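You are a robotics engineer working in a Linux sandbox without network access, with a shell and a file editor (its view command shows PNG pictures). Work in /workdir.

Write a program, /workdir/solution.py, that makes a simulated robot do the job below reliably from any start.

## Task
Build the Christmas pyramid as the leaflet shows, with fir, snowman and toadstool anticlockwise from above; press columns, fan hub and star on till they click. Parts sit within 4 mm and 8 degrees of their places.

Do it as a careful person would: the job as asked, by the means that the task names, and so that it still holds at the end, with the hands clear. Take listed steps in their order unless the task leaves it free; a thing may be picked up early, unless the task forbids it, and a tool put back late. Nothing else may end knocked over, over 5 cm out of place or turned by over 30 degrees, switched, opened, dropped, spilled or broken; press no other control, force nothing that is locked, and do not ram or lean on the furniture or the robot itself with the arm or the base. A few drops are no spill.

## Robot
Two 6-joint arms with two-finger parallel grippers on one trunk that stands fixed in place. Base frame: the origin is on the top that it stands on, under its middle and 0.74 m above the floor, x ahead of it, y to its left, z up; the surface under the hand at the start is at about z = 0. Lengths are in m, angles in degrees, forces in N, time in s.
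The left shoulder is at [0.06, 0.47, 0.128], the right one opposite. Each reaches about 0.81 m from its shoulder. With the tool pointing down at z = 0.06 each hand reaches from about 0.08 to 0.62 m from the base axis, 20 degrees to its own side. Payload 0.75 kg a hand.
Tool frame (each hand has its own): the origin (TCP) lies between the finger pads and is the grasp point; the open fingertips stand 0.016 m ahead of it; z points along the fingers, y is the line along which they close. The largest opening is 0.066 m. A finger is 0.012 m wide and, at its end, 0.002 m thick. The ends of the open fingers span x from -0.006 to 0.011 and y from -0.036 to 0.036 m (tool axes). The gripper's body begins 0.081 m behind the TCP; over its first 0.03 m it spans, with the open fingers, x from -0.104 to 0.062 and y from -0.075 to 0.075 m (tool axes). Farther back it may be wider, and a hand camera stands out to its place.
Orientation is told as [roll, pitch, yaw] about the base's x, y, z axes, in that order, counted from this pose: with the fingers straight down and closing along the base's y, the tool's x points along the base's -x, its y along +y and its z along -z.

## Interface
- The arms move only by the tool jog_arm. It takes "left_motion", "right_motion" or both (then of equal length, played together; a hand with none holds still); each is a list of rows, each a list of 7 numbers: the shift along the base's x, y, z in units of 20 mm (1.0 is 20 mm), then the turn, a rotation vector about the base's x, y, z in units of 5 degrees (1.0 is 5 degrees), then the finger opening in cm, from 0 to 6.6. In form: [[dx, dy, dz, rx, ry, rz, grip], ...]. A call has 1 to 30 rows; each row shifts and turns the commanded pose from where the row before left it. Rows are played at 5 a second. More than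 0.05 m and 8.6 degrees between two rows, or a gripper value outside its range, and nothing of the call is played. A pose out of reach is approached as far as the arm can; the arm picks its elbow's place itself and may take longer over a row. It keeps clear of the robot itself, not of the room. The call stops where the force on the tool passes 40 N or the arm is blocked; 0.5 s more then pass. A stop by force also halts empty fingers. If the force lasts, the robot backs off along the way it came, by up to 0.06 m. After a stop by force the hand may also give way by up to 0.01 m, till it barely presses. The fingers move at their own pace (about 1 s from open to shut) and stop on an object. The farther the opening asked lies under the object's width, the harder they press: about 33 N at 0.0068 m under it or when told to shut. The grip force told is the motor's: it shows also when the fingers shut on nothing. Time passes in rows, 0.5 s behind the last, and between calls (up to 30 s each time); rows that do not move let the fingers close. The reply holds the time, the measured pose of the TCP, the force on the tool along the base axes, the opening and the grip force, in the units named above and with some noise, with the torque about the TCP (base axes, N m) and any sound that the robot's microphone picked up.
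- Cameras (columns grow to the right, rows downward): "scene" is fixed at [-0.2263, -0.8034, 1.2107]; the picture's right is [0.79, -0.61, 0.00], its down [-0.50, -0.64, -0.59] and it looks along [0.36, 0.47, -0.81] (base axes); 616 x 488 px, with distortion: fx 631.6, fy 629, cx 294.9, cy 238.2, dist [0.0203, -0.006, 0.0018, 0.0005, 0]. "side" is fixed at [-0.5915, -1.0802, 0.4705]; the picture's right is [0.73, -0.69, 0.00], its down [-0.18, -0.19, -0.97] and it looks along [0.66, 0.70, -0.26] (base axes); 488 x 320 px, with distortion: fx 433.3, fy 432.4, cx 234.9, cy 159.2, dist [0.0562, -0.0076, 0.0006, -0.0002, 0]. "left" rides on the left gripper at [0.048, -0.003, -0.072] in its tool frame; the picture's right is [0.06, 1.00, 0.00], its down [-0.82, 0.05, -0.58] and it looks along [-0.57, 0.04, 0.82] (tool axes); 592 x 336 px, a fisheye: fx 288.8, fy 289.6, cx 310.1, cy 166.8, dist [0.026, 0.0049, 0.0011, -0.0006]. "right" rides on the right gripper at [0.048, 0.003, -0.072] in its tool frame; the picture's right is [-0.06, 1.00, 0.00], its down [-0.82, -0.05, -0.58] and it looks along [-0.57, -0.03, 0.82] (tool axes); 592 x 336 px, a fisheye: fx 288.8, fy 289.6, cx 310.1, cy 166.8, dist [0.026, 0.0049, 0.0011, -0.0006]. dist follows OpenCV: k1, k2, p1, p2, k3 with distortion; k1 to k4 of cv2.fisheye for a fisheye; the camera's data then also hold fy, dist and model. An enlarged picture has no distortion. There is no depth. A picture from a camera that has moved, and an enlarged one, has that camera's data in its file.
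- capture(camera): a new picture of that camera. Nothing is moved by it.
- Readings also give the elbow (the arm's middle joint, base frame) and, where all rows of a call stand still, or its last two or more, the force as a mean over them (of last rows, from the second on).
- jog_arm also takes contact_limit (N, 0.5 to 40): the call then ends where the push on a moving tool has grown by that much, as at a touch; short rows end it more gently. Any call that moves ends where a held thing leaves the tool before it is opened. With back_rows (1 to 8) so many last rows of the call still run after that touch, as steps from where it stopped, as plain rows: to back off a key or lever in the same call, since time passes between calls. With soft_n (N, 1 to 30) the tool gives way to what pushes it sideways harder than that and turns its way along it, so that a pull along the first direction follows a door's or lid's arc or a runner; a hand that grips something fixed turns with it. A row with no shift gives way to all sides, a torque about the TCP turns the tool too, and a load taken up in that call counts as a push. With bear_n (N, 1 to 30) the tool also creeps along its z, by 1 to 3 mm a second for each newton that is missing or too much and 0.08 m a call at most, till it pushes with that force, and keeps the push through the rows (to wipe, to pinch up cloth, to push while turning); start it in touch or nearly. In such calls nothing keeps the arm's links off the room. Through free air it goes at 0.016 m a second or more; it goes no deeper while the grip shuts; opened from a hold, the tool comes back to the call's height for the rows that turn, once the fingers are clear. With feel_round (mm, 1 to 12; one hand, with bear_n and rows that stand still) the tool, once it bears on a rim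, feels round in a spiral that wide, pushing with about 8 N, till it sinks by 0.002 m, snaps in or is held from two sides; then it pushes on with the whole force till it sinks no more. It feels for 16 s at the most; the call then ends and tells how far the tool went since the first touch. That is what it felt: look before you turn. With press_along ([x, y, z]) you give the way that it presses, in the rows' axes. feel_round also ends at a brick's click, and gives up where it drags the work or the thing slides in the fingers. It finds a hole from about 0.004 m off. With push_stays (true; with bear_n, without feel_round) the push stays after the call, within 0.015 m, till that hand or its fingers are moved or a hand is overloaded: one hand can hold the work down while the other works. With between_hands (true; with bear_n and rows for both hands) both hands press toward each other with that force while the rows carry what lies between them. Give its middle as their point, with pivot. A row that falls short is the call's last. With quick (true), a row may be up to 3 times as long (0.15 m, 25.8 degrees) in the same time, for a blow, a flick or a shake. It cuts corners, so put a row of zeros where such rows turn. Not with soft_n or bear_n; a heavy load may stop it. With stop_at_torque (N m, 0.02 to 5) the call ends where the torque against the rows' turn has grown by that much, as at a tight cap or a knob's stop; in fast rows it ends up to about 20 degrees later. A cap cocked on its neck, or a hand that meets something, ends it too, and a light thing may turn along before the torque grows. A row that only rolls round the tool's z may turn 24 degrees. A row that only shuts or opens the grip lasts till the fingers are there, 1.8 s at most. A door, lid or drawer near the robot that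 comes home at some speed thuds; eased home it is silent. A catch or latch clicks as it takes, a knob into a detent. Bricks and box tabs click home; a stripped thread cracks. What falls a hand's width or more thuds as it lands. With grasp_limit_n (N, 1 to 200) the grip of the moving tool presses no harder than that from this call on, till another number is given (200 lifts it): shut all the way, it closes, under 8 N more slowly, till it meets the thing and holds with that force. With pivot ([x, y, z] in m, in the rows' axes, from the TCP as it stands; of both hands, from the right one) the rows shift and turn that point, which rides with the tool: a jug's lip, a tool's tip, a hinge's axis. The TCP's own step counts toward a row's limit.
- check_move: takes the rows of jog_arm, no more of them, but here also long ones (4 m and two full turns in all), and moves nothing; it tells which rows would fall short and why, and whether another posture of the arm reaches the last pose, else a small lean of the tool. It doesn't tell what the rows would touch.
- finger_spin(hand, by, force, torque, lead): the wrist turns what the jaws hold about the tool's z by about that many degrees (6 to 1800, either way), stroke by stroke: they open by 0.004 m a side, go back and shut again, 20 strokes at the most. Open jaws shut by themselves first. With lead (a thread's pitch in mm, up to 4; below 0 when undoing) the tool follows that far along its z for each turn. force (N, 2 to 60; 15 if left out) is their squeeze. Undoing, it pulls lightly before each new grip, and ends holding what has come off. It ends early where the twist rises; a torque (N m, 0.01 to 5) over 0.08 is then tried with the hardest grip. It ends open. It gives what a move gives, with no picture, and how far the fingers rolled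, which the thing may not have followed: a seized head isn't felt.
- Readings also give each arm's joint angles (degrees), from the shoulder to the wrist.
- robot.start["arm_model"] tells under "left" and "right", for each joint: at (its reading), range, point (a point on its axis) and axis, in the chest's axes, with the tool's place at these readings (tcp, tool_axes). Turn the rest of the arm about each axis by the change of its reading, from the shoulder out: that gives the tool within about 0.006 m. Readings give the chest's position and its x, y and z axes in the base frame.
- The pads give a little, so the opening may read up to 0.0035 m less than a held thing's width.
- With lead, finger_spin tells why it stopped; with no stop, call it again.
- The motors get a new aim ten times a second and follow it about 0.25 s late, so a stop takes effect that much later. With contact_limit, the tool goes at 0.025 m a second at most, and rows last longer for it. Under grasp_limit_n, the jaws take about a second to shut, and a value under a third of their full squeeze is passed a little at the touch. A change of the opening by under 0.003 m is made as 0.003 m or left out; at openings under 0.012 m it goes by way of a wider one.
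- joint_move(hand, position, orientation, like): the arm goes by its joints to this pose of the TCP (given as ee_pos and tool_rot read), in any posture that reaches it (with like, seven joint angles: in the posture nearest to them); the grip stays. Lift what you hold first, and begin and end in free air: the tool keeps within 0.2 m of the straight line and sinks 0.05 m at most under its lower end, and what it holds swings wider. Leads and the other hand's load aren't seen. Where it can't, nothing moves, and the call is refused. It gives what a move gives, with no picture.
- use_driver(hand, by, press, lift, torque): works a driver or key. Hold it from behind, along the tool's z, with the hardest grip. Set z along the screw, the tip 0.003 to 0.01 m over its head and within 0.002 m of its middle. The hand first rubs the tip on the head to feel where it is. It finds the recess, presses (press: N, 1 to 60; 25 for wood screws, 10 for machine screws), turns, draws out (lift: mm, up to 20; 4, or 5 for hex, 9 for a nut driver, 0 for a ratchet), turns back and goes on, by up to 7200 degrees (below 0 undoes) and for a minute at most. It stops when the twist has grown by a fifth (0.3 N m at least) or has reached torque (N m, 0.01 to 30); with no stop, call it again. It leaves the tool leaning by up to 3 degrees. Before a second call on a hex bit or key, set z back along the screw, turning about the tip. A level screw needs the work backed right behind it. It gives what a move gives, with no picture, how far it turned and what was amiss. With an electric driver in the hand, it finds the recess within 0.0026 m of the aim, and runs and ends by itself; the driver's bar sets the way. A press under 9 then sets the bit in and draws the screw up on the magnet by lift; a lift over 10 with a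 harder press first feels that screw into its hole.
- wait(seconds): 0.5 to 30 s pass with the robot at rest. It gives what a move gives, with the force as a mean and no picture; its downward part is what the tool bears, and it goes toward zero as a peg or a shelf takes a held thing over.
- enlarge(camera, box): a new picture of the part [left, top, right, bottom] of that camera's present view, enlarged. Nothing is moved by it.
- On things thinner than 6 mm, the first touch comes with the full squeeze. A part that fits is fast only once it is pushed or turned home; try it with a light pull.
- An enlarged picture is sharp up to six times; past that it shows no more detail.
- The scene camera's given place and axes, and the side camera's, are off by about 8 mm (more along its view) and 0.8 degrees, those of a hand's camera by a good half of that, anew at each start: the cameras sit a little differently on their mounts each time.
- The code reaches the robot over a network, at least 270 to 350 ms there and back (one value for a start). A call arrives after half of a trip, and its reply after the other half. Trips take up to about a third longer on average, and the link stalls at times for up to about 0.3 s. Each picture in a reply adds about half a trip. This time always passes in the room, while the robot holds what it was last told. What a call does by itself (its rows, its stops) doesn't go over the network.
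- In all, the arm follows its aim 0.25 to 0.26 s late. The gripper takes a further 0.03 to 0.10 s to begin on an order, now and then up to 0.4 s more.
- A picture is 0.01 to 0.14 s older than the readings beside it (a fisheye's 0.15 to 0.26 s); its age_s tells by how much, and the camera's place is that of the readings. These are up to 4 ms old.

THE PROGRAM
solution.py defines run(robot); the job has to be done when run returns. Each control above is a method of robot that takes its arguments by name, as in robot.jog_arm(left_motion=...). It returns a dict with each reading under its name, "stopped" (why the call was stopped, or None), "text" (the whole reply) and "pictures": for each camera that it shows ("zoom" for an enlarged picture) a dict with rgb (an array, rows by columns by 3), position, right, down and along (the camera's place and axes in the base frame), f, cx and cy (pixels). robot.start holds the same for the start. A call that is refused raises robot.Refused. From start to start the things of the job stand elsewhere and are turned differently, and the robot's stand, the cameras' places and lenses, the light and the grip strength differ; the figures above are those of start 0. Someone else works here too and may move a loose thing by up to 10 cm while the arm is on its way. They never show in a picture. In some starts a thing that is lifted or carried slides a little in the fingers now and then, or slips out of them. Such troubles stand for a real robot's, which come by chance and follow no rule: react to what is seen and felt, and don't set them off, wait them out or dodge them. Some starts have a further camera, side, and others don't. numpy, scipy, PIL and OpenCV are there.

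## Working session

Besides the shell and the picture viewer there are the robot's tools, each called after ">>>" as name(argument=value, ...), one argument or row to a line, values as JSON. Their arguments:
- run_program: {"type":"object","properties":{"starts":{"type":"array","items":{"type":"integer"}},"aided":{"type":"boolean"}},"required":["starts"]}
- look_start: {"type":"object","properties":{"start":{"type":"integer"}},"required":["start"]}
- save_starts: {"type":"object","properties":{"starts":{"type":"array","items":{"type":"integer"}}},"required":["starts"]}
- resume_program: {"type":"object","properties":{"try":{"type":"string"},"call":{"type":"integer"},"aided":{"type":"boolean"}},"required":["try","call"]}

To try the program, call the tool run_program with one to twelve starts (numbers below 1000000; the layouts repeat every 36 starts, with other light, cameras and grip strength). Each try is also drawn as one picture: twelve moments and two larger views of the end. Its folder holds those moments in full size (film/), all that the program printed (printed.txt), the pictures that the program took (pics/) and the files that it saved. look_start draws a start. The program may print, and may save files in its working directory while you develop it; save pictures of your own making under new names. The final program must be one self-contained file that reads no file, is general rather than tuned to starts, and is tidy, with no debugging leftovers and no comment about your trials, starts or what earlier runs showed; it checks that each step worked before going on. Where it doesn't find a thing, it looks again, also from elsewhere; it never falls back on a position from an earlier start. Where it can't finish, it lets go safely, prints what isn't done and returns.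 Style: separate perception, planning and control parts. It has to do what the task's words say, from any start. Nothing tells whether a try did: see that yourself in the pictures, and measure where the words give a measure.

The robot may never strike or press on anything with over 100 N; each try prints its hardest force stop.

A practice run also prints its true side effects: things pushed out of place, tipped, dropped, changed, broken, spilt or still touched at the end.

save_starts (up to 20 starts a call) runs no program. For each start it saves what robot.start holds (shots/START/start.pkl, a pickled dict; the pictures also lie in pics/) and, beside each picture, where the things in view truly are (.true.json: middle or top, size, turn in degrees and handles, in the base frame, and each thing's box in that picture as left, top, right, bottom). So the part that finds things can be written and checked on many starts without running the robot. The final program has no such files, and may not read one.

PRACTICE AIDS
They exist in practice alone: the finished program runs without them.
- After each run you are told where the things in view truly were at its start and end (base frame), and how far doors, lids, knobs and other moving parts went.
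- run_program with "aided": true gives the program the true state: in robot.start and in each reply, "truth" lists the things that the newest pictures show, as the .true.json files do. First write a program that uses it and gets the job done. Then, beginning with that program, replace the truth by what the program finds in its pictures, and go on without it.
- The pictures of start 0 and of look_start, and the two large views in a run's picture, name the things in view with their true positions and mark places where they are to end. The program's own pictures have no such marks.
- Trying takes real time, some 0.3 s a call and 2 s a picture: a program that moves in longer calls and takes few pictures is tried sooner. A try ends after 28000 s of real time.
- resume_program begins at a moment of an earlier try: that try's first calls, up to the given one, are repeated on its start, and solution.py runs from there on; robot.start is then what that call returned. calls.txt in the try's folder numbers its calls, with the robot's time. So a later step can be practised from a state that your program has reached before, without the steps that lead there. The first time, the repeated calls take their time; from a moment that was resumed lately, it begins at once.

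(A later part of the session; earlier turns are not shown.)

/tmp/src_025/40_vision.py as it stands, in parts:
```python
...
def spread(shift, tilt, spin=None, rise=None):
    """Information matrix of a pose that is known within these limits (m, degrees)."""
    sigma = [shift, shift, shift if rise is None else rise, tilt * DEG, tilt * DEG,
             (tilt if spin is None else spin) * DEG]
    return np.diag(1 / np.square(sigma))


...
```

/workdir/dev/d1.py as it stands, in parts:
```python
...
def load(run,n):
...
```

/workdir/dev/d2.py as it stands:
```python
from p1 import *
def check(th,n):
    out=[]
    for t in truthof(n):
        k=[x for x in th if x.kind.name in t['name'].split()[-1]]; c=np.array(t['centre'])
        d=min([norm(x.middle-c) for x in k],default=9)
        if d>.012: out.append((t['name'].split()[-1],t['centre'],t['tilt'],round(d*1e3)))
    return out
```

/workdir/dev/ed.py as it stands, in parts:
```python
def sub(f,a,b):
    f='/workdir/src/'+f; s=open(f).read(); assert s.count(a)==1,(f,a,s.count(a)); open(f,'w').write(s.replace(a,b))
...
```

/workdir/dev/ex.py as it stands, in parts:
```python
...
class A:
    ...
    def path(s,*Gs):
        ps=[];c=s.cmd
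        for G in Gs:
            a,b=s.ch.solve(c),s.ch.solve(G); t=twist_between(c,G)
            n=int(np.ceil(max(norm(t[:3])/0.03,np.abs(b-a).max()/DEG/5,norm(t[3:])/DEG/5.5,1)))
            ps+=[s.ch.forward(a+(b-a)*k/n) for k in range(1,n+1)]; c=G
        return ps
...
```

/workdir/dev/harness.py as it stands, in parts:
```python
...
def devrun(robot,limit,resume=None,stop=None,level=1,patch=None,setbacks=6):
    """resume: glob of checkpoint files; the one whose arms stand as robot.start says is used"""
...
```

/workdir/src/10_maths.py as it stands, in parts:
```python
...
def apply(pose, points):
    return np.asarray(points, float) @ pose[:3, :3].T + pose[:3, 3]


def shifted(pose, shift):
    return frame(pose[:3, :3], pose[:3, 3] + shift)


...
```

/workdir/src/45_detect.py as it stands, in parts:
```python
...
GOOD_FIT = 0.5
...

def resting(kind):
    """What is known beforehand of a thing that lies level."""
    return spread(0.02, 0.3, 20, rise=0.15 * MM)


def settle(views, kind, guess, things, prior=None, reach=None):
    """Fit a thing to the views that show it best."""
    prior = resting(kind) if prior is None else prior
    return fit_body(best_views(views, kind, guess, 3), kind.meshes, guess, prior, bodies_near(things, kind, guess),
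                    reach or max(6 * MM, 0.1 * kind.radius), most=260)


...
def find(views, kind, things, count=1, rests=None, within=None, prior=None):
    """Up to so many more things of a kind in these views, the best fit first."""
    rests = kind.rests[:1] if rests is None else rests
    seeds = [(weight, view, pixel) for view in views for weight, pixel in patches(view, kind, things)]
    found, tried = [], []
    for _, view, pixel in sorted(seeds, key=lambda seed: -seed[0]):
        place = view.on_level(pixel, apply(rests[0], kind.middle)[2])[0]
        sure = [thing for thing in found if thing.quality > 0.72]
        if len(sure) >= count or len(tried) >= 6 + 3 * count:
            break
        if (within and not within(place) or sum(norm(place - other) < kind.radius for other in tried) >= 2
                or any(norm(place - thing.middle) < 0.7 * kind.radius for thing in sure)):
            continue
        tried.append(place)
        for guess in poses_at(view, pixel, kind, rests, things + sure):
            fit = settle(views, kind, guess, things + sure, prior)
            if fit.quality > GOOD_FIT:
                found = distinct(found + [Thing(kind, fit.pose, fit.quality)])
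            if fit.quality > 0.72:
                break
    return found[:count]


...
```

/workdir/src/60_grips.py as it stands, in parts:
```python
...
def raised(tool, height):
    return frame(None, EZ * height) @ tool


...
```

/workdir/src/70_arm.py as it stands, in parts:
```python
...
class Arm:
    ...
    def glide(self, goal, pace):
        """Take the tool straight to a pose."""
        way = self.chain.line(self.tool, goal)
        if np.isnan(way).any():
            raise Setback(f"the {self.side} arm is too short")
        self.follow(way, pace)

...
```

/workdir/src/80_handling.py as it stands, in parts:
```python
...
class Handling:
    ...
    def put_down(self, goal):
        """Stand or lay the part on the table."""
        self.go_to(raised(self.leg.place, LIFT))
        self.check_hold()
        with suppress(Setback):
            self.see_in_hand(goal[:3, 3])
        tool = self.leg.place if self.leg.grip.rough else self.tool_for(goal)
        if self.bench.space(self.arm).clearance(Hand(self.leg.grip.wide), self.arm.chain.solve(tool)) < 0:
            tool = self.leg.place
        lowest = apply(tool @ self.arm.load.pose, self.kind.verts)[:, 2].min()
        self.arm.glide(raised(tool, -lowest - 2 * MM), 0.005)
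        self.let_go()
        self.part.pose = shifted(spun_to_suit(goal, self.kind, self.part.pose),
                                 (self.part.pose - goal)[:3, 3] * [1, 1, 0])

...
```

```bash
cd /workdir/dev && cat > e3.py <<'E'
from ed import *
sub('45_detect.py','''            fit = settle(views, kind, guess, things + sure, prior)
            if fit.quality > GOOD_FIT:
''','''            fit = settle(views, kind, guess, things + sure, prior)
            if fit.quality > GOOD_FIT and kind is not BASE and lowest(kind, fit.pose) < -2 * MM:
                guess = shifted(fit.pose, -EZ * lowest(kind, fit.pose))
                fit = settle(views, kind, guess, things + sure, spread(0.02, 4, 20, 0.2 * MM), 9 * MM)
            if fit.quality > GOOD_FIT:
''')
sub('45_detect.py','''def resting(kind):
    """What is known beforehand of a thing that lies level."""
    return spread(0.02, 0.3, 20, rise=0.15 * MM)
''','''def lowest(kind, pose):
    return apply(pose, kind.verts)[:, 2].min()
''')
sub('45_detect.py','''    """Fit a thing to the views that show it best."""
    prior = resting(kind) if prior is None else prior
''','''    """Fit a thing to the views that show it best; unless told otherwise, it lies level."""
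    prior = spread(0.02, 0.3, 20, 0.15 * MM) if prior is None else prior
''')
sub('80_handling.py','''        lowest = apply(tool @ self.arm.load.pose, self.kind.verts)[:, 2].min()
        self.arm.glide(raised(tool, -lowest - 2 * MM), 0.005)''','''        self.arm.glide(raised(tool, -lowest(self.kind, tool @ self.arm.load.pose) - 2 * MM), 0.005)''')
E
python3 e3.py; grep -n "resting(" ../src/*.py; cat d4.py; timeout 400 python3 d4.py 10 | tail -5; timeout 150 python3 q3.py 10
cat > ../solution.py <<'E'
import sys; sys.path.insert(0,'/workdir/dev')
from harness import *
def run(robot): devrun(robot,3300,level=-1,setbacks=5)
E
```

```text
from d2 import *
for a in sys.argv[1:]:
    run,n=a.split(':'); n=int(n); B,V,C,_=load(run,n); t=time.time()
    th=[Thing(BASE,B.arms[0].calibration.target),find_leaflet(V)]; th+=find_loose(V,KIT,th)
    print(a,len(th),round(time.time()-t),' '.join(f"{x.kind.name[:3]}{x.quality*100:.0f}" for x in th),[c for c in check(th,n) if c[0]!='yoke'],flush=True)
    pickle.dump([(x.kind.name,x.pose,x.quality) for x in th],open(f'det_{n}.pkl','wb'))
10 tu:r20vc0 to:l40vc1 fi:l50vc3 sn:r20vc0 va*:r20vc1 va*:l35vRc4 co:r30vc0 co:r30vc0 co:r20vc0 ta*:r20vc0 ta:l20vc0 ta:r10vc0 ta:r10vc0 yo:r20vc2 hu:l10vc1 va:r20vc1 va:l20vc1 va:l20vc1 va:l10vc2 va:l10vc2 va*:l40vc2 va:l30vc2 FAIL star
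Traceback (most recent call last):
  File "/workdir/dev/d4.py", line 3, in <module>
    run,n=a.split(':'); n=int(n); B,V,C,_=load(run,n); t=time.time()
    ^^^^^
ValueError: not enough values to unpack (expected 2, got 1)
```

```bash
cd /workdir/dev && ls ../runs | tr '\n' ' '; r=$(ls -d ../runs/*_start10 | tail -1 | sed 's/.*\/\([0-9]*\)_.*/\1/'); timeout 400 python3 d4.py $r:10 | tail -5; timeout 150 python3 q3.py 10
```

```text
002_start0 003_start0 004_start0 005_start0 006_start8 007_start2 008_start0 009_start0 010_start0 010_start3 011_start0 011_start3 011_start5 012_start0 012_start3 013_start0 014_start0 014_start3 015_start0 015_start1 015_start3 017_start0 018_start0 018_start1 018_start2 018_start3 018_start4 018_start5 019_start0 019_start1 019_start10 019_start3 019_start5 019_start7 020_start0 021_start0 022_start0 023_start0 024_start0 025_start0 026_start0 027_start0 019:10 23 18 bas100 lea68 rac71 tra74 tur79 yok87 hub63 col77 col74 col73 tap98 tap95 tap91 van88 van88 van79 van77 van73 van70 toa70 fir90 sno87 sta57 []
10 tu:r20vc0 to:l40vc1 fi:l50vc3 sn:r20vc0 va*:r20vc1 va*:l35vRc4 st*:l90vc9 co:r30vc0 co:r30vc0 co:r20vc0 ta*:r20vc0 ta:l20vc0 ta:r10vc0 ta:r10vc0 yo:r20vc2 hu:l10vc1 va:r20vc1 va:l20vc1 va:l20vc1 va:l10vc2 va:l10vc2 va*:l40vc2 va:l30vc2 st:l50^c4
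```

>>> run_program(
  starts=[0,1,2,3,4,5,6,7,10,17],
)

```text
start 0: the program ran to its end; ended at 1537 s after 598 calls; force stops 0; side effects: none; picture: runs/028_start0/film.png
truly, at the start (base frame, m): round pyramid base middle [0.318, -0.042, 0.023], turned -90.0 degrees; spindle turntable middle [0.136, -0.144, 0.068], turned -100.0 degrees; little fir middle [0.082, -0.054, 0.028], turned 179.0 degrees; little snowman middle [0.164, -0.294, 0.026], turned -10.0 degrees; little toadstool middle [0.2, -0.526, 0.021], turned 90.0 degrees; thin taper middle [0.377, -0.455, 0.04], turned -94.0 degrees; thin taper middle [0.432, -0.459, 0.04], turned -94.0 degrees; thin taper middle [0.487, -0.462, 0.04], turned -94.0 degrees; three-armed yoke middle [0.374, -0.258, 0.006], turned -94.0 degrees; fan vane middle [0.237, 0.387, 0.008], turned -71.0 degrees; fan vane middle [0.427, 0.34, 0.03], turned 0.0 degrees; fan vane middle [0.123, 0.239, 0.008], turned 178.0 degrees; fan vane middle [0.429, 0.236, 0.008], turned 69.0 degrees; fan vane middle [0.267, 0.268, 0.008], turned 153.0 degrees; fan vane middle [0.464, 0.425, 0.008], turned 10.0 degrees; turned column middle [0.38, -0.399, 0.078], turned -94.0 degrees
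truly, at the end (base frame, m): round pyramid base middle [0.318, -0.042, 0.023], turned -90.0 degrees; spindle turntable middle [0.317, -0.042, 0.096], turned 48.0 degrees; little fir middle [0.285, -0.053, 0.064], turned 33.0 degrees; little snowman middle [0.343, -0.065, 0.062], turned 21.0 degrees; little toadstool middle [0.324, -0.009, 0.057], turned -99.0 degrees; thin taper middle [0.359, -0.115, 0.058], turned 16.0 degrees; thin taper middle [0.233, -0.042, 0.058], turned -69.0 degrees; thin taper middle [0.36, 0.03, 0.058], turned 105.0 degrees; three-armed yoke middle [0.334, -0.043, 0.135], turned -90.0 degrees; fan vane middle [0.323, 0.019, 0.169], turned 84.0 degrees; fan vane middle [0.374, -0.017, 0.169], turned 24.0 degrees; fan vane middle [0.311, -0.104, 0.169], turned -96.0 degrees; fan vane middle [0.197, 0.201, 0.008], turned -46.0 degrees; fan vane middle [0.368, -0.078, 0.17], turned -36.0 degrees; fan vane middle [0.267, -0.006, 0.169], turned 144.0 degrees; turned column middle [0.283, 0.018, 0.083], turned -44.0 degrees
  166 !! the left arm could not be calibrated | 'time_s: 165.6\nleft_ee_pos: [0.2198, 0.0394, 0.2075]\nleft_tool_rot: [-6.5, -11.9, -27.7]\nleft_ft_force: [0.3, 2.8, -0.3]\nleft_moment: [-0.09, 0.02, -0.05]\nleft_finger_gap: 0.066\nleft_finger_force: 0.0\nleft_joint angles: [71.1, 10.7, 0.0, 81.2, -3.4, 75.0, 43.1]'
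stopped: wall clock
calls 597 real 3300 cpu 62

start 1: the program ran to its end; ended at 1683 s after 634 calls; force stops 0; side effects: py yoke is still touched; picture: runs/028_start1/film.png
truly, at the start (base frame, m): round pyramid base middle [0.294, 0.073, 0.023], turned -96.0 degrees; spindle turntable middle [0.239, -0.14, 0.068], turned 139.0 degrees; little fir middle [0.199, -0.469, 0.028], turned -121.0 degrees; little snowman middle [0.11, -0.195, 0.026], turned 14.0 degrees; little toadstool middle [0.413, -0.432, 0.021], turned 133.0 degrees; thin taper middle [0.36, -0.343, 0.04], turned -90.0 degrees; thin taper middle [0.415, -0.343, 0.04], turned -90.0 degrees; thin taper middle [0.47, -0.343, 0.04], turned -90.0 degrees; three-armed yoke middle [0.439, -0.16, 0.006], turned -92.0 degrees; fan vane middle [0.32, 0.504, 0.008], turned -97.0 degrees; fan vane middle [0.524, 0.356, 0.008], turned -3.0 degrees; fan vane middle [0.219, 0.431, 0.008], turned -86.0 degrees; fan vane middle [0.461, 0.198, 0.008], turned -118.0 degrees; fan vane middle [0.318, 0.365, 0.008], turned 124.0 degrees; fan vane middle [0.484, 0.519, 0.008], turned -133.0 degrees; turned column middle [0.36, -0.287, 0.078], turned -90.0 degrees
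truly, at the end (base frame, m): round pyramid base middle [0.294, 0.073, 0.023], turned -96.0 degrees; spindle turntable middle [0.294, 0.073, 0.096], turned -18.0 degrees; little fir middle [0.284, 0.041, 0.064], turned 110.0 degrees; little snowman middle [0.327, 0.08, 0.062], turned 12.0 degrees; little toadstool middle [0.271, 0.098, 0.057], turned -155.0 degrees; thin taper middle [0.328, -0.004, 0.058], turned -137.0 degrees; thin taper middle [0.211, 0.082, 0.058], turned -174.0 degrees; thin taper middle [0.344, 0.14, 0.058], turned -89.0 degrees; three-armed yoke middle [0.281, 0.061, 0.169], turned 144.0 degrees; fan vane middle [0.32, 0.504, 0.008], turned -97.0 degrees; fan vane middle [0.524, 0.356, 0.008], turned -3.0 degrees; fan vane middle [0.219, 0.431, 0.008], turned -86.0 degrees; fan vane middle [0.449, 0.2, 0.008], turned -24.0 degrees; fan vane middle [0.318, 0.365, 0.008], turned 124.0 degrees; fan vane middle [0.484, 0.519, 0.008], turned -133.0 degrees; turned column middle [0.363, 0.065, 0.083], turned -67.0 degrees
  378 !! the toadstool is not where it was | 'time_s: 378.1\nleft_ee_pos: [0.309, 0.4687, 0.3101]\nleft_tool_rot: [-2.3, -10.6, 2.2]\nleft_ft_force: [-0.1, 0.7, -0.2]\nleft_moment: [-0.01, 0.0, -0.01]\nleft_finger_gap: 0.0659\nleft_finger_force: 0.1\nleft_joint angles: [-1.5, -25.7, 0.0, 99.8, 2.2, 95.3, 0.8]\nle'
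  498 !! the snowman is not between the fingers | 'time_s: 497.7\nleft_ee_pos: [0.3088, 0.4666, 0.3102]\nleft_tool_rot: [-2.2, -10.6, 2.1]\nleft_ft_force: [-0.2, 1.1, -0.8]\nleft_mean force: [-0.58, 0.46, -0.7]\nleft_moment: [0.03, -0.03, -0.04]\nleft_finger_gap: 0.0659\nleft_finger_force: 0.0\nleft_joint angles: [-0.'
  608 !! the snowman is not between the fingers | 'time_s: 607.7\nleft_ee_pos: [0.3087, 0.4675, 0.3096]\nleft_tool_rot: [-2.2, -10.5, 2.1]\nleft_ft_force: [1.1, -1.0, 0.2]\nleft_mean force: [0.72, -0.47, -0.57]\nleft_moment: [0.07, -0.03, 0.05]\nleft_finger_gap: 0.0659\nleft_finger_force: 0.1\nleft_joint angles: [-1.1'
  804 !! the toadstool is not where it was | 'time_s: 804.5\nleft_ee_pos: [0.2263, -0.0801, 0.0989]\nleft_tool_rot: [-2.3, -21.6, -86.3]\nleft_ft_force: [1.8, -4.2, 1.3]\nleft_moment: [0.12, 0.01, 0.01]\nleft_finger_gap: 0.0394\nleft_finger_force: 0.1\nleft_joint angles: [70.4, 32.7, 0.0, 69.5, 9.4, 57.9, -19.9]'
stopped: wall clock
calls 633 real 3300 cpu 99

start 2: the program ran to its end; ended at 1633 s after 634 calls; force stops 0; side effects: none; picture: runs/028_start2/film.png
truly, at the start (base frame, m): round pyramid base middle [0.381, 0.027, 0.023], turned -178.0 degrees; spindle turntable middle [0.178, -0.075, 0.068], turned -64.0 degrees; little fir middle [0.118, -0.332, 0.028], turned -66.0 degrees; little snowman middle [0.233, -0.227, 0.026], turned -152.0 degrees; little toadstool middle [0.344, -0.185, 0.021], turned 4.0 degrees; thin taper middle [0.434, -0.387, 0.04], turned -97.0 degrees; thin taper middle [0.489, -0.393, 0.04], turned -97.0 degrees; thin taper middle [0.544, -0.4, 0.04], turned -97.0 degrees; three-armed yoke middle [0.518, -0.206, 0.006], turned -85.0 degrees; fan vane middle [0.399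, 0.495, 0.008], turned 7.0 degrees; fan vane middle [0.506, 0.418, 0.008], turned 96.0 degrees; fan vane middle [0.353, 0.32, 0.03], turned 180.0 degrees; fan vane middle [0.207, 0.25, 0.008], turned 90.0 degrees; fan vane middle [0.266, 0.43, 0.008], turned -27.0 degrees; fan vane middle [0.434, 0.194, 0.008], turned -14.0 degrees; turned column middle [0.441, -0.331, 0.078], turned -97.0 degrees
truly, at the end (base frame, m): round pyramid base middle [0.38, 0.027, 0.023], turned -178.0 degrees; spindle turntable middle [0.38, 0.027, 0.096], turned 33.0 degrees; little fir middle [0.395, 0.057, 0.064], turned -92.0 degrees; little snowman middle [0.346, 0.025, 0.062], turned -178.0 degrees; little toadstool middle [0.399, -0.002, 0.057], turned 39.0 degrees; thin taper middle [0.377, 0.11, 0.058], turned 10.0 degrees; thin taper middle [0.455, -0.013, 0.058], turned 117.0 degrees; thin taper middle [0.309, -0.018, 0.058], turned -43.0 degrees; three-armed yoke middle [0.365, 0.035, 0.135], turned 62.0 degrees; fan vane middle [0.399, 0.495, 0.008], turned 7.0 degrees; fan vane middle [0.205, -0.12, 0.008], turned 16.0 degrees; fan vane middle [0.353, 0.32, 0.03], turned 180.0 degrees; fan vane middle [0.156, 0.273, 0.008], turned -124.0 degrees; fan vane middle [0.266, 0.43, 0.008], turned -27.0 degrees; fan vane middle [0.164, 0.018, 0.008], turned 155.0 degrees; turned column middle [0.439, 0.063, 0.083], turned 90.0 degrees
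  277 !! the fir sits badly in the fingers | 'time_s: 276.9\nleft_ee_pos: [0.3086, 0.4632, 0.3085]\nleft_tool_rot: [-3.6, -10.0, -2.9]\nleft_ft_force: [1.3, -0.5, 0.2]\nleft_moment: [0.02, 0.03, 0.04]\nleft_finger_gap: 0.066\nleft_finger_force: 0.1\nleft_joint angles: [-2.0, -25.3, 0.0, 99.7, 4.4, 95.9, -4.5]\nle'
  718 !! the left arm was stopped: stopped in row 3 (left hand): the held thing left the tool; the commanded pose is now the measured one | 'time_s: 718.5\nleft_ee_pos: [0.2752, 0.1993, 0.0299]\nleft_tool_rot: [-1.0, 6.8, 147.2]\nleft_ft_force: [1.1, 0.8, 1.1]\nleft_moment: [0.06, 0.11, 0.01]\nleft_finger_gap: 0.0\nleft_finger_force: 26.1\nleft_joint angles: [53.5, 6.5, 0.0, 123.1, -4.8, 44.4, -156.1]\nlef'
 1337 !! no hub can be brought to its place | 'time_s: 1336.7\nleft_ee_pos: [0.3065, 0.4641, 0.3095]\nleft_tool_rot: [-3.5, -10.3, -3.4]\nleft_ft_force: [0.5, -1.0, 0.3]\nleft_mean force: [-0.19, -0.13, -0.1]\nleft_moment: [0.0, 0.0, 0.0]\nleft_finger_gap: 0.066\nleft_finger_force: 0.0\nleft_joint angles: [-2.3, -'
 1421 !! no hub can be brought to its place | 'time_s: 1420.6\nleft_ee_pos: [0.4511, 0.1832, 0.2434]\nleft_tool_rot: [55.5, 28.7, 163.8]\nleft_ft_force: [3.6, -0.1, 0.2]\nleft_moment: [0.06, 0.0, -0.11]\nleft_finger_gap: 0.066\nleft_finger_force: 0.0\nleft_joint angles: [16.4, 9.8, 0.0, 93.8, 63.1, 67.4, 143.2]\nl'
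 1509 !! no hub can be brought to its place | 'time_s: 1508.8\nleft_ee_pos: [0.3084, 0.4642, 0.3085]\nleft_tool_rot: [-3.4, -10.0, -3.3]\nleft_ft_force: [0.6, 0.2, 0.3]\nleft_moment: [0.0, -0.02, 0.01]\nleft_finger_gap: 0.066\nleft_finger_force: 0.1\nleft_joint angles: [-2.1, -25.3, 0.0, 99.8, 4.3, 95.9, -5.0]\nle'
 1627 !! no hub can be brought to its place | 'time_s: 1627.1\nleft_ee_pos: [0.2677, 0.2094, 0.085]\nleft_tool_rot: [-6.7, -13.6, -162.2]\nleft_ft_force: [-0.5, 0.4, -1.7]\nleft_moment: [-0.11, -0.07, 0.05]\nleft_finger_gap: 0.0326\nleft_finger_force: 0.0\nleft_joint angles: [46.0, 9.1, 0.0, 108.1, 9.4, 75.2, -12'
Not fitted: hub, vane, vane, vane, vane, vane, vane, star
calls 634 real 3066 cpu 67

start 3: the program ran to its end; ended at 1624 s after 631 calls; force stops 0; side effects: py vane1 is still touched; picture: runs/028_start3/film.png
truly, at the start (base frame, m): round pyramid base middle [0.346, 0.015, 0.023], turned -89.0 degrees; spindle turntable middle [0.118, -0.126, 0.068], turned -20.0 degrees; little fir middle [0.33, -0.229, 0.028], turned -27.0 degrees; little snowman middle [0.267, -0.147, 0.026], turned -151.0 degrees; little toadstool middle [0.307, -0.365, 0.021], turned 85.0 degrees; thin taper middle [0.383, -0.448, 0.04], turned -75.0 degrees; thin taper middle [0.436, -0.434, 0.04], turned -75.0 degrees; thin taper middle [0.49, -0.42, 0.04], turned -75.0 degrees; three-armed yoke middle [0.448, -0.198, 0.006], turned -86.0 degrees; fan vane middle [0.353, 0.39, 0.03], turned 180.0 degrees; fan vane middle [0.515, 0.356, 0.008], turned 17.0 degrees; fan vane middle [0.449, 0.492, 0.008], turned 11.0 degrees; fan vane middle [0.319, 0.277, 0.008], turned 63.0 degrees; fan vane middle [0.452, 0.224, 0.025], turned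 29.0 degrees; fan vane middle [0.254, 0.408, 0.008], turned 52.0 degrees; turned column middle [0.369, -0.394, 0.078], turned -75.0 degrees
truly, at the end (base frame, m): round pyramid base middle [0.346, 0.016, 0.023], turned -89.0 degrees; spindle turntable middle [0.346, 0.015, 0.096], turned -160.0 degrees; little fir middle [0.324, -0.011, 0.064], turned -162.0 degrees; little snowman middle [0.38, 0.009, 0.062], turned 160.0 degrees; little toadstool middle [0.335, 0.048, 0.057], turned 134.0 degrees; thin taper middle [0.389, -0.057, 0.058], turned 28.0 degrees; thin taper middle [0.387, 0.089, 0.058], turned -155.0 degrees; thin taper middle [0.262, 0.014, 0.058], turned 132.0 degrees; three-armed yoke middle [0.363, 0.015, 0.135], turned -89.0 degrees; fan vane middle [0.375, 0.07, 0.169], turned 62.0 degrees; fan vane middle [0.284, 0.012, 0.189], turned -178.0 degrees; fan vane middle [0.313, 0.068, 0.169], turned 122.0 degrees; fan vane middle [0.319, 0.277, 0.008], turned 63.0 degrees; fan vane middle [0.379, -0.037, 0.169], turned -58.0 degrees; fan vane middle [0.269, 0.438, 0.008], turned 46.0 degrees; turned column middle [0.311, 0.075, 0.083], turned -30.0 degrees
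  416 !! the toadstool does not go into its place | 'time_s: 415.7\nleft_ee_pos: [0.3087, 0.4653, 0.3072]\nleft_tool_rot: [-1.2, -10.5, -0.2]\nleft_ft_force: [-0.6, 0.1, -0.4]\nleft_moment: [-0.02, -0.03, -0.02]\nleft_finger_gap: 0.0656\nleft_finger_force: 0.0\nleft_joint angles: [0.1, -25.8, 0.0, 100.4, 1.3, 94.9, -0.'
  686 !! the vane is not between the fingers | 'time_s: 685.8\nleft_ee_pos: [0.253, 0.4158, 0.0228]\nleft_tool_rot: [-5.5, -0.1, 54.2]\nleft_ft_force: [2.8, 0.4, 1.6]\nleft_mean force: [3.35, 0.7, 0.59]\nleft_moment: [0.01, 0.09, -0.03]\nleft_finger_gap: 0.0087\nleft_finger_force: 32.7\nleft_joint angles: [13.6, -1'
stopped: wall clock
calls 630 real 3300 cpu 68

start 4: the program ran to its end; ended at 1546 s after 588 calls; force stops 0; side effects: py vane board was pushed out of place; py vane1 is still touched; picture: runs/028_start4/film.png
truly, at the start (base frame, m): round pyramid base middle [0.379, 0.016, 0.023], turned -98.0 degrees; spindle turntable middle [0.186, -0.369, 0.068], turned -57.0 degrees; little fir middle [0.538, -0.394, 0.028], turned 97.0 degrees; little snowman middle [0.058, -0.147, 0.026], turned -155.0 degrees; little toadstool middle [0.296, -0.479, 0.021], turned -150.0 degrees; thin taper middle [0.334, -0.384, 0.04], turned -94.0 degrees; thin taper middle [0.389, -0.388, 0.04], turned -94.0 degrees; thin taper middle [0.444, -0.391, 0.04], turned -94.0 degrees; three-armed yoke middle [0.422, -0.207, 0.006], turned -96.0 degrees; fan vane middle [0.424, 0.464, 0.008], turned -161.0 degrees; fan vane middle [0.477, 0.39, 0.03], turned 0.0 degrees; fan vane middle [0.177, 0.352, 0.008], turned 113.0 degrees; fan vane middle [0.384, 0.186, 0.008], turned -19.0 degrees; fan vane middle [0.313, 0.343, 0.008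], turned -14.0 degrees; fan vane middle [0.267, 0.425, 0.008], turned -124.0 degrees; turned column middle [0.338, -0.328, 0.078], turned -94.0 degrees
truly, at the end (base frame, m): round pyramid base middle [0.379, 0.016, 0.023], turned -98.0 degrees; spindle turntable middle [0.379, 0.018, 0.096], turned -175.0 degrees; little fir middle [0.409, 0.003, 0.064], turned 85.0 degrees; little snowman middle [0.375, 0.051, 0.062], turned 11.0 degrees; little toadstool middle [0.35, -0.003, 0.057], turned 50.0 degrees; thin taper middle [0.409, -0.062, 0.058], turned -14.0 degrees; thin taper middle [0.295, 0.029, 0.058], turned -95.0 degrees; thin taper middle [0.431, 0.083, 0.058], turned -58.0 degrees; three-armed yoke middle [0.368, 0.004, 0.135], turned 142.0 degrees; fan vane middle [0.424, 0.464, 0.008], turned -161.0 degrees; fan vane middle [0.282, 0.214, 0.281], turned 60.0 degrees; fan vane middle [0.177, 0.352, 0.008], turned 113.0 degrees; fan vane middle [0.405, -0.038, 0.17], turned -66.0 degrees; fan vane middle [0.354, 0.076, 0.168], turned 114.0 degrees; fan vane middle [0.415, 0.07, 0.166], turned 54.0 degrees; turned column middle [0.353, 0.081, 0.083], turned -69.0 degrees
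  434 !! the star has been moved | 'time_s: 433.6\nleft_ee_pos: [0.1638, 0.0846, 0.0794]\nleft_tool_rot: [-7.5, -19.1, -68.5]\nleft_ft_force: [-0.8, 1.9, -0.7]\nleft_moment: [-0.11, -0.02, 0.0]\nleft_finger_gap: 0.0331\nleft_finger_force: 0.1\nleft_joint angles: [71.7, 3.3, 0.0, 118.4, 10.1, 39.3, -4.8'
 1214 !! the pyramid is not where it was | 'time_s: 1213.5\nleft_ee_pos: [0.3417, 0.0118, 0.2282]\nleft_tool_rot: [0.8, 29.9, -173.0]\nleft_ft_force: [-0.9, 0.9, 1.2]\nleft_moment: [0.04, -0.01, -0.1]\nleft_finger_gap: 0.0094\nleft_finger_force: 33.0\nleft_joint angles: [68.7, 31.0, 0.0, 50.0, -28.7, 90.1, -10'
 1509 !! there is no spot to put the vane down | 'time_s: 1449.0\nleft_ee_pos: [0.3087, 0.4701, 0.3074]\nleft_tool_rot: [-0.1, -9.6, 1.0]\nleft_ft_force: [0.2, -1.0, 0.1]\nleft_moment: [0.06, 0.07, 0.09]\nleft_finger_gap: 0.009\nleft_finger_force: 33.5\nleft_joint angles: [0.1, -25.2, 0.0, 99.9, -0.1, 95.8, 1.0]\nlef'
stopped: wall clock
calls 587 real 3300 cpu 188

start 5: the program ran to its end; ended at 1546 s after 602 calls; force stops 0; side effects: none; picture: runs/028_start5/film.png
truly, at the start (base frame, m): round pyramid base middle [0.378, 0.04, 0.023], turned 176.0 degrees; spindle turntable middle [0.269, -0.217, 0.068], turned 56.0 degrees; little fir middle [0.137, -0.024, 0.028], turned -69.0 degrees; little snowman middle [0.112, -0.317, 0.026], turned -95.0 degrees; little toadstool middle [0.242, -0.392, 0.021], turned 21.0 degrees; thin taper middle [0.479, -0.431, 0.04], turned -60.0 degrees; thin taper middle [0.527, -0.404, 0.04], turned -60.0 degrees; thin taper middle [0.574, -0.376, 0.04], turned -60.0 degrees; three-armed yoke middle [0.426, -0.165, 0.006], turned -86.0 degrees; fan vane middle [0.488, 0.359, 0.008],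 turned 75.0 degrees; fan vane middle [0.221, 0.423, 0.008], turned 137.0 degrees; fan vane middle [0.373, 0.44, 0.008], turned -133.0 degrees; fan vane middle [0.513, 0.462, 0.008], turned -124.0 degrees; fan vane middle [0.317, 0.234, 0.008], turned 174.0 degrees; fan vane middle [0.467, 0.235, 0.015], turned 108.0 degrees; turned column middle [0.451, -0.383, 0.078], turned -60.0 degrees
truly, at the end (base frame, m): round pyramid base middle [0.378, 0.04, 0.023], turned 176.0 degrees; spindle turntable middle [0.378, 0.04, 0.096], turned -155.0 degrees; little fir middle [0.359, 0.012, 0.064], turned 160.0 degrees; little snowman middle [0.412, 0.037, 0.062], turned 158.0 degrees; little toadstool middle [0.364, 0.07, 0.057], turned 25.0 degrees; thin taper middle [0.383, 0.124, 0.058], turned 33.0 degrees; thin taper middle [0.448, -0.007, 0.058], turned -63.0 degrees; thin taper middle [0.303, 0.002, 0.058], turned -20.0 degrees; three-armed yoke middle [0.393, 0.047, 0.135], turned -64.0 degrees; fan vane middle [0.305, 0.356, 0.013], turned -9.0 degrees; fan vane middle [0.221, 0.423, 0.008], turned 137.0 degrees; fan vane middle [0.373, 0.44, 0.008], turned -133.0 degrees; fan vane middle [0.342, 0.09, 0.169], turned 126.0 degrees; fan vane middle [0.305, 0.222, 0.008], turned -31.0 degrees; fan vane middle [0.467, 0.235, 0.015], turned 108.0 degrees; turned column middle [0.44, 0.07, 0.083], turned -108.0 degrees
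  301 !! the toadstool is not where it was | 'time_s: 300.9\nleft_ee_pos: [0.316, 0.4655, 0.3113]\nleft_tool_rot: [-1.6, -12.4, 2.7]\nleft_ft_force: [0.5, 0.0, -0.4]\nleft_moment: [-0.03, -0.02, 0.02]\nleft_finger_gap: 0.0659\nleft_finger_force: 0.1\nleft_joint angles: [0.2, -25.5, 0.0, 99.7, 1.0, 93.4, 2.9]\nlef'
  443 !! the toadstool is not where it was | 'time_s: 442.6\nleft_ee_pos: [0.3151, 0.4638, 0.3088]\nleft_tool_rot: [-1.8, -12.4, 3.0]\nleft_ft_force: [0.7, 0.1, -0.2]\nleft_moment: [0.01, -0.02, 0.02]\nleft_finger_gap: 0.0659\nleft_finger_force: 0.0\nleft_joint angles: [0.6, -25.8, 0.0, 100.4, 1.0, 93.0, 3.5]\nle'
 1485 !! the vane is not where it was | 'time_s: 1485.1\nleft_ee_pos: [0.3136, 0.3816, 0.0668]\nleft_tool_rot: [40.4, -27.6, 166.3]\nleft_ft_force: [0.6, -0.1, -1.2]\nleft_moment: [0.03, 0.07, 0.08]\nleft_finger_gap: 0.0207\nleft_finger_force: 0.1\nleft_joint angles: [-3.3, 14.2, 0.0, 118.2, 31.2, 86.2, 160'
stopped: wall clock
calls 601 real 3300 cpu 68

start 6: the program ran to its end; ended at 1575 s after 619 calls; force stops 0; side effects: none; picture: runs/028_start6/film.png
truly, at the start (base frame, m): round pyramid base middle [0.273, -0.095, 0.023], turned 4.0 degrees; spindle turntable middle [0.304, -0.305, 0.068], turned -95.0 degrees; little fir middle [0.28, -0.45, 0.028], turned -180.0 degrees; little snowman middle [0.165, -0.396, 0.026], turned -75.0 degrees; little toadstool middle [0.523, -0.439, 0.021], turned -67.0 degrees; thin taper middle [0.346, -0.486, 0.04], turned -90.0 degrees; thin taper middle [0.401, -0.486, 0.04], turned -90.0 degrees; thin taper middle [0.456, -0.486, 0.04], turned -90.0 degrees; three-armed yoke middle [0.447, -0.295, 0.006], turned -90.0 degrees; fan vane middle [0.315, 0.269, 0.008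], turned 88.0 degrees; fan vane middle [0.465, 0.036, 0.008], turned -93.0 degrees; fan vane middle [0.347, 0.075, 0.008], turned 177.0 degrees; fan vane middle [0.19, 0.293, 0.008], turned 144.0 degrees; fan vane middle [0.34, 0.163, 0.03], turned 180.0 degrees; fan vane middle [0.534, 0.244, 0.008], turned 137.0 degrees; turned column middle [0.346, -0.43, 0.078], turned -90.0 degrees
truly, at the end (base frame, m): round pyramid base middle [0.273, -0.095, 0.023], turned 4.0 degrees; spindle turntable middle [0.273, -0.095, 0.096], turned -8.0 degrees; little fir middle [0.247, -0.075, 0.064], turned 132.0 degrees; little snowman middle [0.268, -0.129, 0.062], turned 126.0 degrees; little toadstool middle [0.305, -0.082, 0.057], turned -13.0 degrees; thin taper middle [0.279, -0.179, 0.058], turned -24.0 degrees; thin taper middle [0.198, -0.059, 0.058], turned 122.0 degrees; thin taper middle [0.343, -0.048, 0.058], turned -85.0 degrees; three-armed yoke middle [0.289, -0.103, 0.135], turned -116.0 degrees; fan vane middle [0.294, -0.037, 0.169], turned 71.0 degrees; fan vane middle [0.212, -0.107, 0.169], turned -169.0 degrees; fan vane middle [0.233, -0.048, 0.169], turned 131.0 degrees; fan vane middle [0.252, -0.154, 0.169], turned -109.0 degrees; fan vane middle [0.334, -0.084, 0.169], turned 11.0 degrees; fan vane middle [0.314, -0.143, 0.169], turned -49.0 degrees; turned column middle [0.269, -0.026, 0.083], turned -38.0 degrees
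 1175 !! the fingers do not get round the vane | 'time_s: 1175.2\nleft_ee_pos: [0.3088, 0.2491, 0.0337]\nleft_tool_rot: [13.8, -13.3, 172.1]\nleft_ft_force: [-0.9, 5.4, 18.9]\nleft_moment: [0.57, 0.07, 0.02]\nleft_finger_gap: 0.0449\nleft_finger_force: 0.7\nleft_joint angles: [31.0, 11.0, 0.0, 117.9, 20.8, 59.5, -16'
stopped: wall clock
calls 618 real 3300 cpu 66

start 7: the program ran to its end; ended at 1532 s after 568 calls; force stops 0; side effects: none; picture: runs/028_start7/film.png
truly, at the start (base frame, m): round pyramid base middle [0.34, 0.006, 0.023], turned -92.0 degrees; spindle turntable middle [0.089, -0.261, 0.068], turned -77.0 degrees; little fir middle [0.497, -0.063, 0.028], turned 87.0 degrees; little snowman middle [0.164, -0.026, 0.026], turned -103.0 degrees; little toadstool middle [0.211, -0.371, 0.021], turned -6.0 degrees; thin taper middle [0.385, -0.395, 0.04], turned -90.0 degrees; thin taper middle [0.44, -0.395, 0.04], turned -90.0 degrees; thin taper middle [0.495, -0.395, 0.04], turned -90.0 degrees; three-armed yoke middle [0.392, -0.223, 0.006], turned 177.0 degrees; fan vane middle [0.474, 0.45, 0.008], turned 157.0 degrees; fan vane middle [0.362, 0.488, 0.008], turned 66.0 degrees; fan vane middle [0.348, 0.191, 0.008], turned -89.0 degrees; fan vane middle [0.536, 0.333, 0.008], turned -19.0 degrees; fan vane middle [0.225, 0.401, 0.008], turned 134.0 degrees; fan vane middle [0.477, 0.25, 0.03], turned 0.0 degrees; turned column middle [0.385, -0.339, 0.078], turned -90.0 degrees
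truly, at the end (base frame, m): round pyramid base middle [0.34, 0.006, 0.023], turned -92.0 degrees; spindle turntable middle [0.34, 0.006, 0.096], turned 118.0 degrees; little fir middle [0.339, -0.029, 0.064], turned 108.0 degrees; little snowman middle [0.37, 0.021, 0.062], turned -105.0 degrees; little toadstool middle [0.312, 0.023, 0.057], turned 18.0 degrees; thin taper middle [0.38, -0.068, 0.058], turned -7.0 degrees; thin taper middle [0.385, 0.077, 0.058], turned 151.0 degrees; thin taper middle [0.256, 0.009, 0.058], turned -90.0 degrees; three-armed yoke middle [0.358, 0.005, 0.135], turned -92.0 degrees; fan vane middle [0.474, 0.45, 0.008], turned 157.0 degrees; fan vane middle [0.362, 0.488, 0.008], turned 66.0 degrees; fan vane middle [0.161, 0.257, 0.008], turned -104.0 degrees; fan vane middle [0.536, 0.333, 0.008], turned -19.0 degrees; fan vane middle [0.225, 0.401, 0.008], turned 134.0 degrees; fan vane middle [0.477, 0.25, 0.03], turned 0.0 degrees; turned column middle [0.304, -0.053, 0.083], turned -46.0 degrees
  301 !! the toadstool is not where it was | 'time_s: 300.9\nleft_ee_pos: [0.3111, 0.4722, 0.3073]\nleft_tool_rot: [1.6, -10.2, -2.5]\nleft_ft_force: [-0.3, 0.2, -0.4]\nleft_moment: [-0.04, -0.04, -0.06]\nleft_finger_gap: 0.066\nleft_finger_force: 0.1\nleft_joint angles: [0.5, -25.2, 0.0, 100.0, -1.2, 95.0, -2.1'
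 1417 !! the vane does not go into its place | 'time_s: 1417.0\nleft_ee_pos: [0.3262, 0.028, 0.2255]\nleft_tool_rot: [3.8, -20.6, -61.4]\nleft_ft_force: [-0.4, -0.3, -0.2]\nleft_moment: [0.09, 0.07, 0.01]\nleft_finger_gap: 0.0088\nleft_finger_force: 27.4\nleft_joint angles: [60.2, 17.3, 0.0, 69.7, -3.5, 72.4, 0.0]'
stopped: wall clock
calls 567 real 3300 cpu 64

start 10: the program ran to its end; ended at 1577 s after 598 calls; force stops 0; side effects: py vane4 is still touched; picture: runs/028_start10/film.png
truly, at the start (base frame, m): round pyramid base middle [0.335, 0.023, 0.023], turned -89.0 degrees; spindle turntable middle [0.254, -0.243, 0.068], turned 179.0 degrees; little fir middle [0.124, -0.17, 0.028], turned -120.0 degrees; little snowman middle [0.603, -0.356, 0.026], turned 72.0 degrees; little toadstool middle [0.329, -0.151, 0.021], turned -78.0 degrees; thin taper middle [0.358, -0.398, 0.04], turned -100.0 degrees; thin taper middle [0.412, -0.408, 0.04], turned -100.0 degrees; thin taper middle [0.467, -0.417, 0.04], turned -100.0 degrees; three-armed yoke middle [0.432, -0.196, 0.006], turned -92.0 degrees; fan vane middle [0.324, 0.375, 0.008], turned -45.0 degrees; fan vane middle [0.439, 0.472, 0.008], turned 0.0 degrees; fan vane middle [0.191, 0.374, 0.008], turned 127.0 degrees; fan vane middle [0.522, 0.366, 0.008], turned 170.0 degrees; fan vane middle [0.362, 0.205, 0.008], turned -95.0 degrees; fan vane middle [0.152, 0.083, 0.008], turned 179.0 degrees; turned column middle [0.368, -0.343, 0.078], turned -100.0 degrees
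truly, at the end (base frame, m): round pyramid base middle [0.335, 0.023, 0.023], turned -89.0 degrees; spindle turntable middle [0.335, 0.022, 0.096], turned -152.0 degrees; little fir middle [0.319, 0.053, 0.064], turned -102.0 degrees; little snowman middle [0.316, -0.007, 0.062], turned 115.0 degrees; little toadstool middle [0.368, 0.021, 0.057], turned -151.0 degrees; thin taper middle [0.376, 0.096, 0.058], turned -179.0 degrees; thin taper middle [0.251, 0.022, 0.058], turned 106.0 degrees; thin taper middle [0.378, -0.05, 0.058], turned 4.0 degrees; three-armed yoke middle [0.352, 0.022, 0.135], turned -89.0 degrees; fan vane middle [0.324, 0.375, 0.008], turned -45.0 degrees; fan vane middle [0.273, 0.022, 0.169], turned -179.0 degrees; fan vane middle [0.191, 0.374, 0.008], turned 127.0 degrees; fan vane middle [0.522, 0.366, 0.008], turned 170.0 degrees; fan vane middle [0.261, 0.209, 0.267], turned -86.0 degrees; fan vane middle [0.304, -0.032, 0.169], turned -119.0 degrees; turned column middle [0.301, -0.038, 0.083], turned -57.0 degrees
 1218 !! the vane does not go into its place | 'time_s: 1217.5\nleft_ee_pos: [0.3161, 0.0469, 0.2312]\nleft_tool_rot: [-1.8, -21.1, -57.0]\nleft_ft_force: [0.0, 0.5, -1.8]\nleft_moment: [0.01, 0.03, 0.04]\nleft_finger_gap: 0.0089\nleft_finger_force: 33.4\nleft_joint angles: [58.3, 12.4, 0.0, 75.8, 1.4, 70.8, 0.7]\n'
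 1542 !! the vane does not go into its place | 'time_s: 1541.5\nleft_ee_pos: [0.3452, 0.045, 0.2323]\nleft_tool_rot: [0.5, -10.0, -119.3]\nleft_ft_force: [-4.7, 7.0, -5.2]\nleft_moment: [-0.09, -0.06, -0.01]\nleft_finger_gap: 0.0089\nleft_finger_force: 32.8\nleft_joint angles: [52.7, 30.7, 0.0, 45.0, 9.1, 99.6, -6'
stopped: wall clock
calls 597 real 3300 cpu 66

start 17: the program ran to its end; ended at 1669 s after 631 calls; force stops 0; side effects: py vane0 is still touched; picture: runs/028_start17/film.png
truly, at the start (base frame, m): round pyramid base middle [0.352, 0.029, 0.023], turned -94.0 degrees; spindle turntable middle [0.189, -0.161, 0.068], turned -78.0 degrees; little fir middle [0.148, -0.277, 0.028], turned -19.0 degrees; little snowman middle [0.069, -0.34, 0.026], turned -71.0 degrees; little toadstool middle [0.221, -0.26, 0.021], turned 7.0 degrees; thin taper middle [0.405, -0.45, 0.04], turned -71.0 degrees; thin taper middle [0.457, -0.433, 0.04], turned -71.0 degrees; thin taper middle [0.509, -0.415, 0.04], turned -71.0 degrees; three-armed yoke middle [0.376, -0.202, 0.006], turned -112.0 degrees; fan vane middle [0.308, 0.405, 0.008], turned -155.0 degrees; fan vane middle [0.539, 0.29, 0.008], turned -12.0 degrees; fan vane middle [0.366, 0.321, 0.03], turned -180.0 degrees; fan vane middle [0.436, 0.19, 0.008], turned 163.0 degrees; fan vane middle [0.513, 0.48, 0.008], turned 1.0 degrees; fan vane middle [0.165, 0.347, 0.008], turned -135.0 degrees; turned column middle [0.387, -0.397, 0.078], turned -71.0 degrees
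truly, at the end (base frame, m): round pyramid base middle [0.35, 0.026, 0.023], turned -94.0 degrees; spindle turntable middle [0.35, 0.026, 0.096], turned 86.0 degrees; little fir middle [0.331, -0.002, 0.063], turned 161.0 degrees; little snowman middle [0.384, 0.024, 0.062], turned 152.0 degrees; little toadstool middle [0.335, 0.057, 0.057], turned -150.0 degrees; thin taper middle [0.387, -0.05, 0.058], turned -125.0 degrees; thin taper middle [0.398, 0.095, 0.058], turned -22.0 degrees; thin taper middle [0.266, 0.032, 0.058], turned -72.0 degrees; three-armed yoke middle [0.341, 0.012, 0.135], turned 146.0 degrees; fan vane middle [0.377, 0.08, 0.185], turned 64.0 degrees; fan vane middle [0.385, -0.026, 0.169], turned -56.0 degrees; fan vane middle [0.288, 0.022, 0.169], turned -176.0 degrees; fan vane middle [0.195, 0.141, 0.008], turned -44.0 degrees; fan vane middle [0.513, 0.48, 0.008], turned 1.0 degrees; fan vane middle [0.316, 0.077, 0.169], turned 124.0 degrees; turned column middle [0.419, 0.021, 0.083], turned -25.0 degrees
  314 !! the toadstool is not where it was | 'time_s: 313.5\nleft_ee_pos: [0.3054, 0.4758, 0.306]\nleft_tool_rot: [1.8, -8.9, 2.8]\nleft_ft_force: [0.6, 0.2, -0.7]\nleft_moment: [-0.01, -0.06, -0.02]\nleft_finger_gap: 0.066\nleft_finger_force: 0.1\nleft_joint angles: [0.5, -25.4, 0.0, 100.2, -2.3, 96.4, 3.0]\nlef'
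  636 !! the fir is not where it was | 'time_s: 636.3\nleft_ee_pos: [0.3042, 0.4757, 0.306]\nleft_tool_rot: [1.9, -9.1, 2.8]\nleft_ft_force: [-0.5, 0.0, -0.4]\nleft_moment: [0.03, -0.02, 0.01]\nleft_finger_gap: 0.066\nleft_finger_force: 0.0\nleft_joint angles: [0.6, -25.7, 0.0, 100.5, -2.4, 96.2, 3.1]\nleft'
stopped: wall clock
calls 630 real 3300 cpu 66
```

```bash
cd /workdir/runs && for r in 022_start0 023_start0 024_start0 025_start0 026_start0 028_start0 028_start6; do echo $r; grep checkpoint $r/trace.txt | sed -n '1p;$p'; done; cd ../dev; python3 - <<'E'
import pickle,collections
for n in (0,6):
    L=pickle.load(open(f'/workdir/runs/028_start{n}/log.pkl','rb'))
    c=collections.Counter(l[0] for l in L); rows=sum(len(v) for l in L if l[0]=='jog_arm' for k,v in l[1].items())
    print(c,rows,rows*.2,L[-1][2].get('time_s'))
E
grep -v "land\|gap " ../runs/028_start6/trace.txt | grep "==\|!!\|stock\|checkpoint" | cut -c1-120 | head -70
```

```text
022_start0
  154 checkpoint 68
  290 checkpoint 120
023_start0
  290 checkpoint 120
  796 checkpoint 312
024_start0
  796 checkpoint 312
 1140 checkpoint 443
025_start0
 1140 checkpoint 443
 1368 checkpoint 527
026_start0
 1448 checkpoint 562 real 266 cpu 23
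 1709 checkpoint 655 real 525 cpu 105
028_start0
  346 checkpoint 143 real 606 cpu 34
 1531 checkpoint 597 real 3292 cpu 61
028_start6
  184 checkpoint 72 real 362 cpu 27
 1515 checkpoint 596 real 3142 cpu 65
Counter({'jog_arm': 448, 'enlarge': 145, 'joint_move': 4}) 5002 1000.4000000000001 1531.4
Counter({'jog_arm': 471, 'enlarge': 145, 'joint_move': 2}) 5197 1039.4 1574.1
  184 stock [('rack', 0.59), ('tray', 0.76), ('turntable', 0.9), ('yoke', 0.96), ('hub', 0.67), ('column', 0.72), ('colu
  184 checkpoint 72 real 362 cpu 27
  184 == turntable r tilt20v pt[0.0, 0.0, 80.0] c0.1 e107  at [ 307.1 -303.8    0.1]
  257 checkpoint 95 real 456 cpu 28
  257 == snowman r tilt50^ pt[0.0, 0.0, 48.0] c1.8 e79  at [ 168.3 -394.9   -0. ]
  300 checkpoint 114 real 522 cpu 29
  300 == toadstool r tilt20v pt[0.0, 0.0, 27.0] c0.2 e74  at [ 527.9 -438.7   -0. ]
  359 checkpoint 134 real 614 cpu 31
  359 == fir r tilt20v pt[0.0, 0.0, 27.0] c0.2 e119  at [ 282.9 -448.5   -0.1]
  406 checkpoint 153 real 695 cpu 32
  406 == vane l tilt10^ pt[10.0, 0.0, 8.0] c2.9 e68 stop at [564.1 220.   15.8]
  450 checkpoint 168 real 754 cpu 33
  450 == vane l tilt70v pt[13.0, -2.0, 10.0] c4.8 e78 stop at [470.9  79.1  15.6]
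  490 checkpoint 182 real 813 cpu 34
  490 == vane r tilt20v pt[10.0, 0.0, 8.0] c1.7 e115 stop at [391.7  74.3  15.6]
  540 checkpoint 198 real 878 cpu 35
  540 == column r tilt20v pt[0.0, 0.0, 98.0] c0.1 e90  at [ 349.  -428.8   18.5]
  591 checkpoint 219 real 971 cpu 36
  591 == column r tilt20v pt[0.0, 0.0, 98.0] c0.1 e103  at [ 459.5 -430.3   19. ]
  650 checkpoint 244 real 1088 cpu 37
  650 == column r tilt20v pt[0.0, 0.0, 98.0] c0.1 e118  at [ 404.5 -430.6   18.8]
  699 checkpoint 266 real 1181 cpu 38
  699 == taper r tilt0v pt[0.0, 0.0, 48.0] c0.4 e67  at [ 459.8 -486.     6.4]
  741 checkpoint 284 real 1260 cpu 39
  741 == taper r tilt0^ pt[0.0, 0.0, 48.0] c0.3 e92  at [ 404.5 -485.9    6.1]
  789 checkpoint 303 real 1365 cpu 40
  789 == taper r tilt20v pt[0.0, 0.0, 48.0] c0.1 e125  at [ 349.  -484.5    5.9]
  837 checkpoint 323 real 1457 cpu 41
  837 == yoke r tilt0^ pt[26.0, 0.0, 8.0] c1.0 e84  at [ 434.1 -294.8   -0. ]
  890 checkpoint 345 real 1558 cpu 42
  890 == hub r tilt30v pt[0.0, 0.0, 12.0] c1.3 e109  at [109.6  35.7   0.2]
  944 checkpoint 367 real 1738 cpu 43
  944 == vane r tilt10v pt[10.0, 0.0, 8.0] c0.9 e94  at [ 250.2 -278.6   15.8]
  987 checkpoint 386 real 1862 cpu 45
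  987 == vane r tilt10v pt[10.0, 0.0, 8.0] c1.0 e88  at [499.5  31.3  15.8]
 1034 checkpoint 406 real 1980 cpu 46
 1034 == vane l tilt30v pt[10.0, 0.0, 8.0] c3.0 e70  at [383.7 163.8  29.6]
 1142 checkpoint 452 real 2311 cpu 49
 1142 == vane l tilt50v pt[13.0, -2.0, 10.0] c4.2 e63 stop at [314.2 228.3  15.7]
 1175 !! the fingers do not get round the vane | 'time_s: 1175.2\nleft_ee_pos: [0.3088, 0.2491, 0.0337]\nleft_tool_rot: 
 1175 checkpoint 462 real 2367 cpu 51
 1265 stock [('rack', 0.76), ('tray', 0.7), ('vane', 0.87), ('vane', 0.79), ('star', 0.67), ('vane', 0.84)] missing []
 1265 checkpoint 502 real 2562 cpu 55
 1265 == star l tilt90^ pt[0.0, 0.0, 22.0] c7.6 e128 stop at [352.9 400.3  10.2]
 1308 checkpoint 516 real 2664 cpu 57
 1308 == turn fan -60 by -60 r tilt10v pt[10.0, 0.0, 8.0] c0.5 e94
 1338 checkpoint 528 real 2751 cpu 58
 1338 == vane l tilt40v pt[15.0, 0.0, 7.0] c3.2 e61  at [225.2 267.6  15.3]
 1394 checkpoint 550 real 2881 cpu 60
 1394 == vane l tilt20v pt[10.0, 0.0, 8.0] c1.9 e116 stop at [317.1 224.1  12.6]
 1434 checkpoint 564 real 2943 cpu 61
 1434 == vane l tilt30v pt[10.0, 0.0, 8.0] c0.8 e68  at [250.1 299.7  15.8]
 1482 checkpoint 584 real 3053 cpu 63
 1482 == turn fan -60 by -60 r tilt10v pt[10.0, 0.0, 8.0] c0.5 e95
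 1515 checkpoint 596 real 3142 cpu 65
 1515 == vane l tilt30v pt[10.0, 0.0, 8.0] c8.8 e40  at [462.3 477.8  15.4]
```

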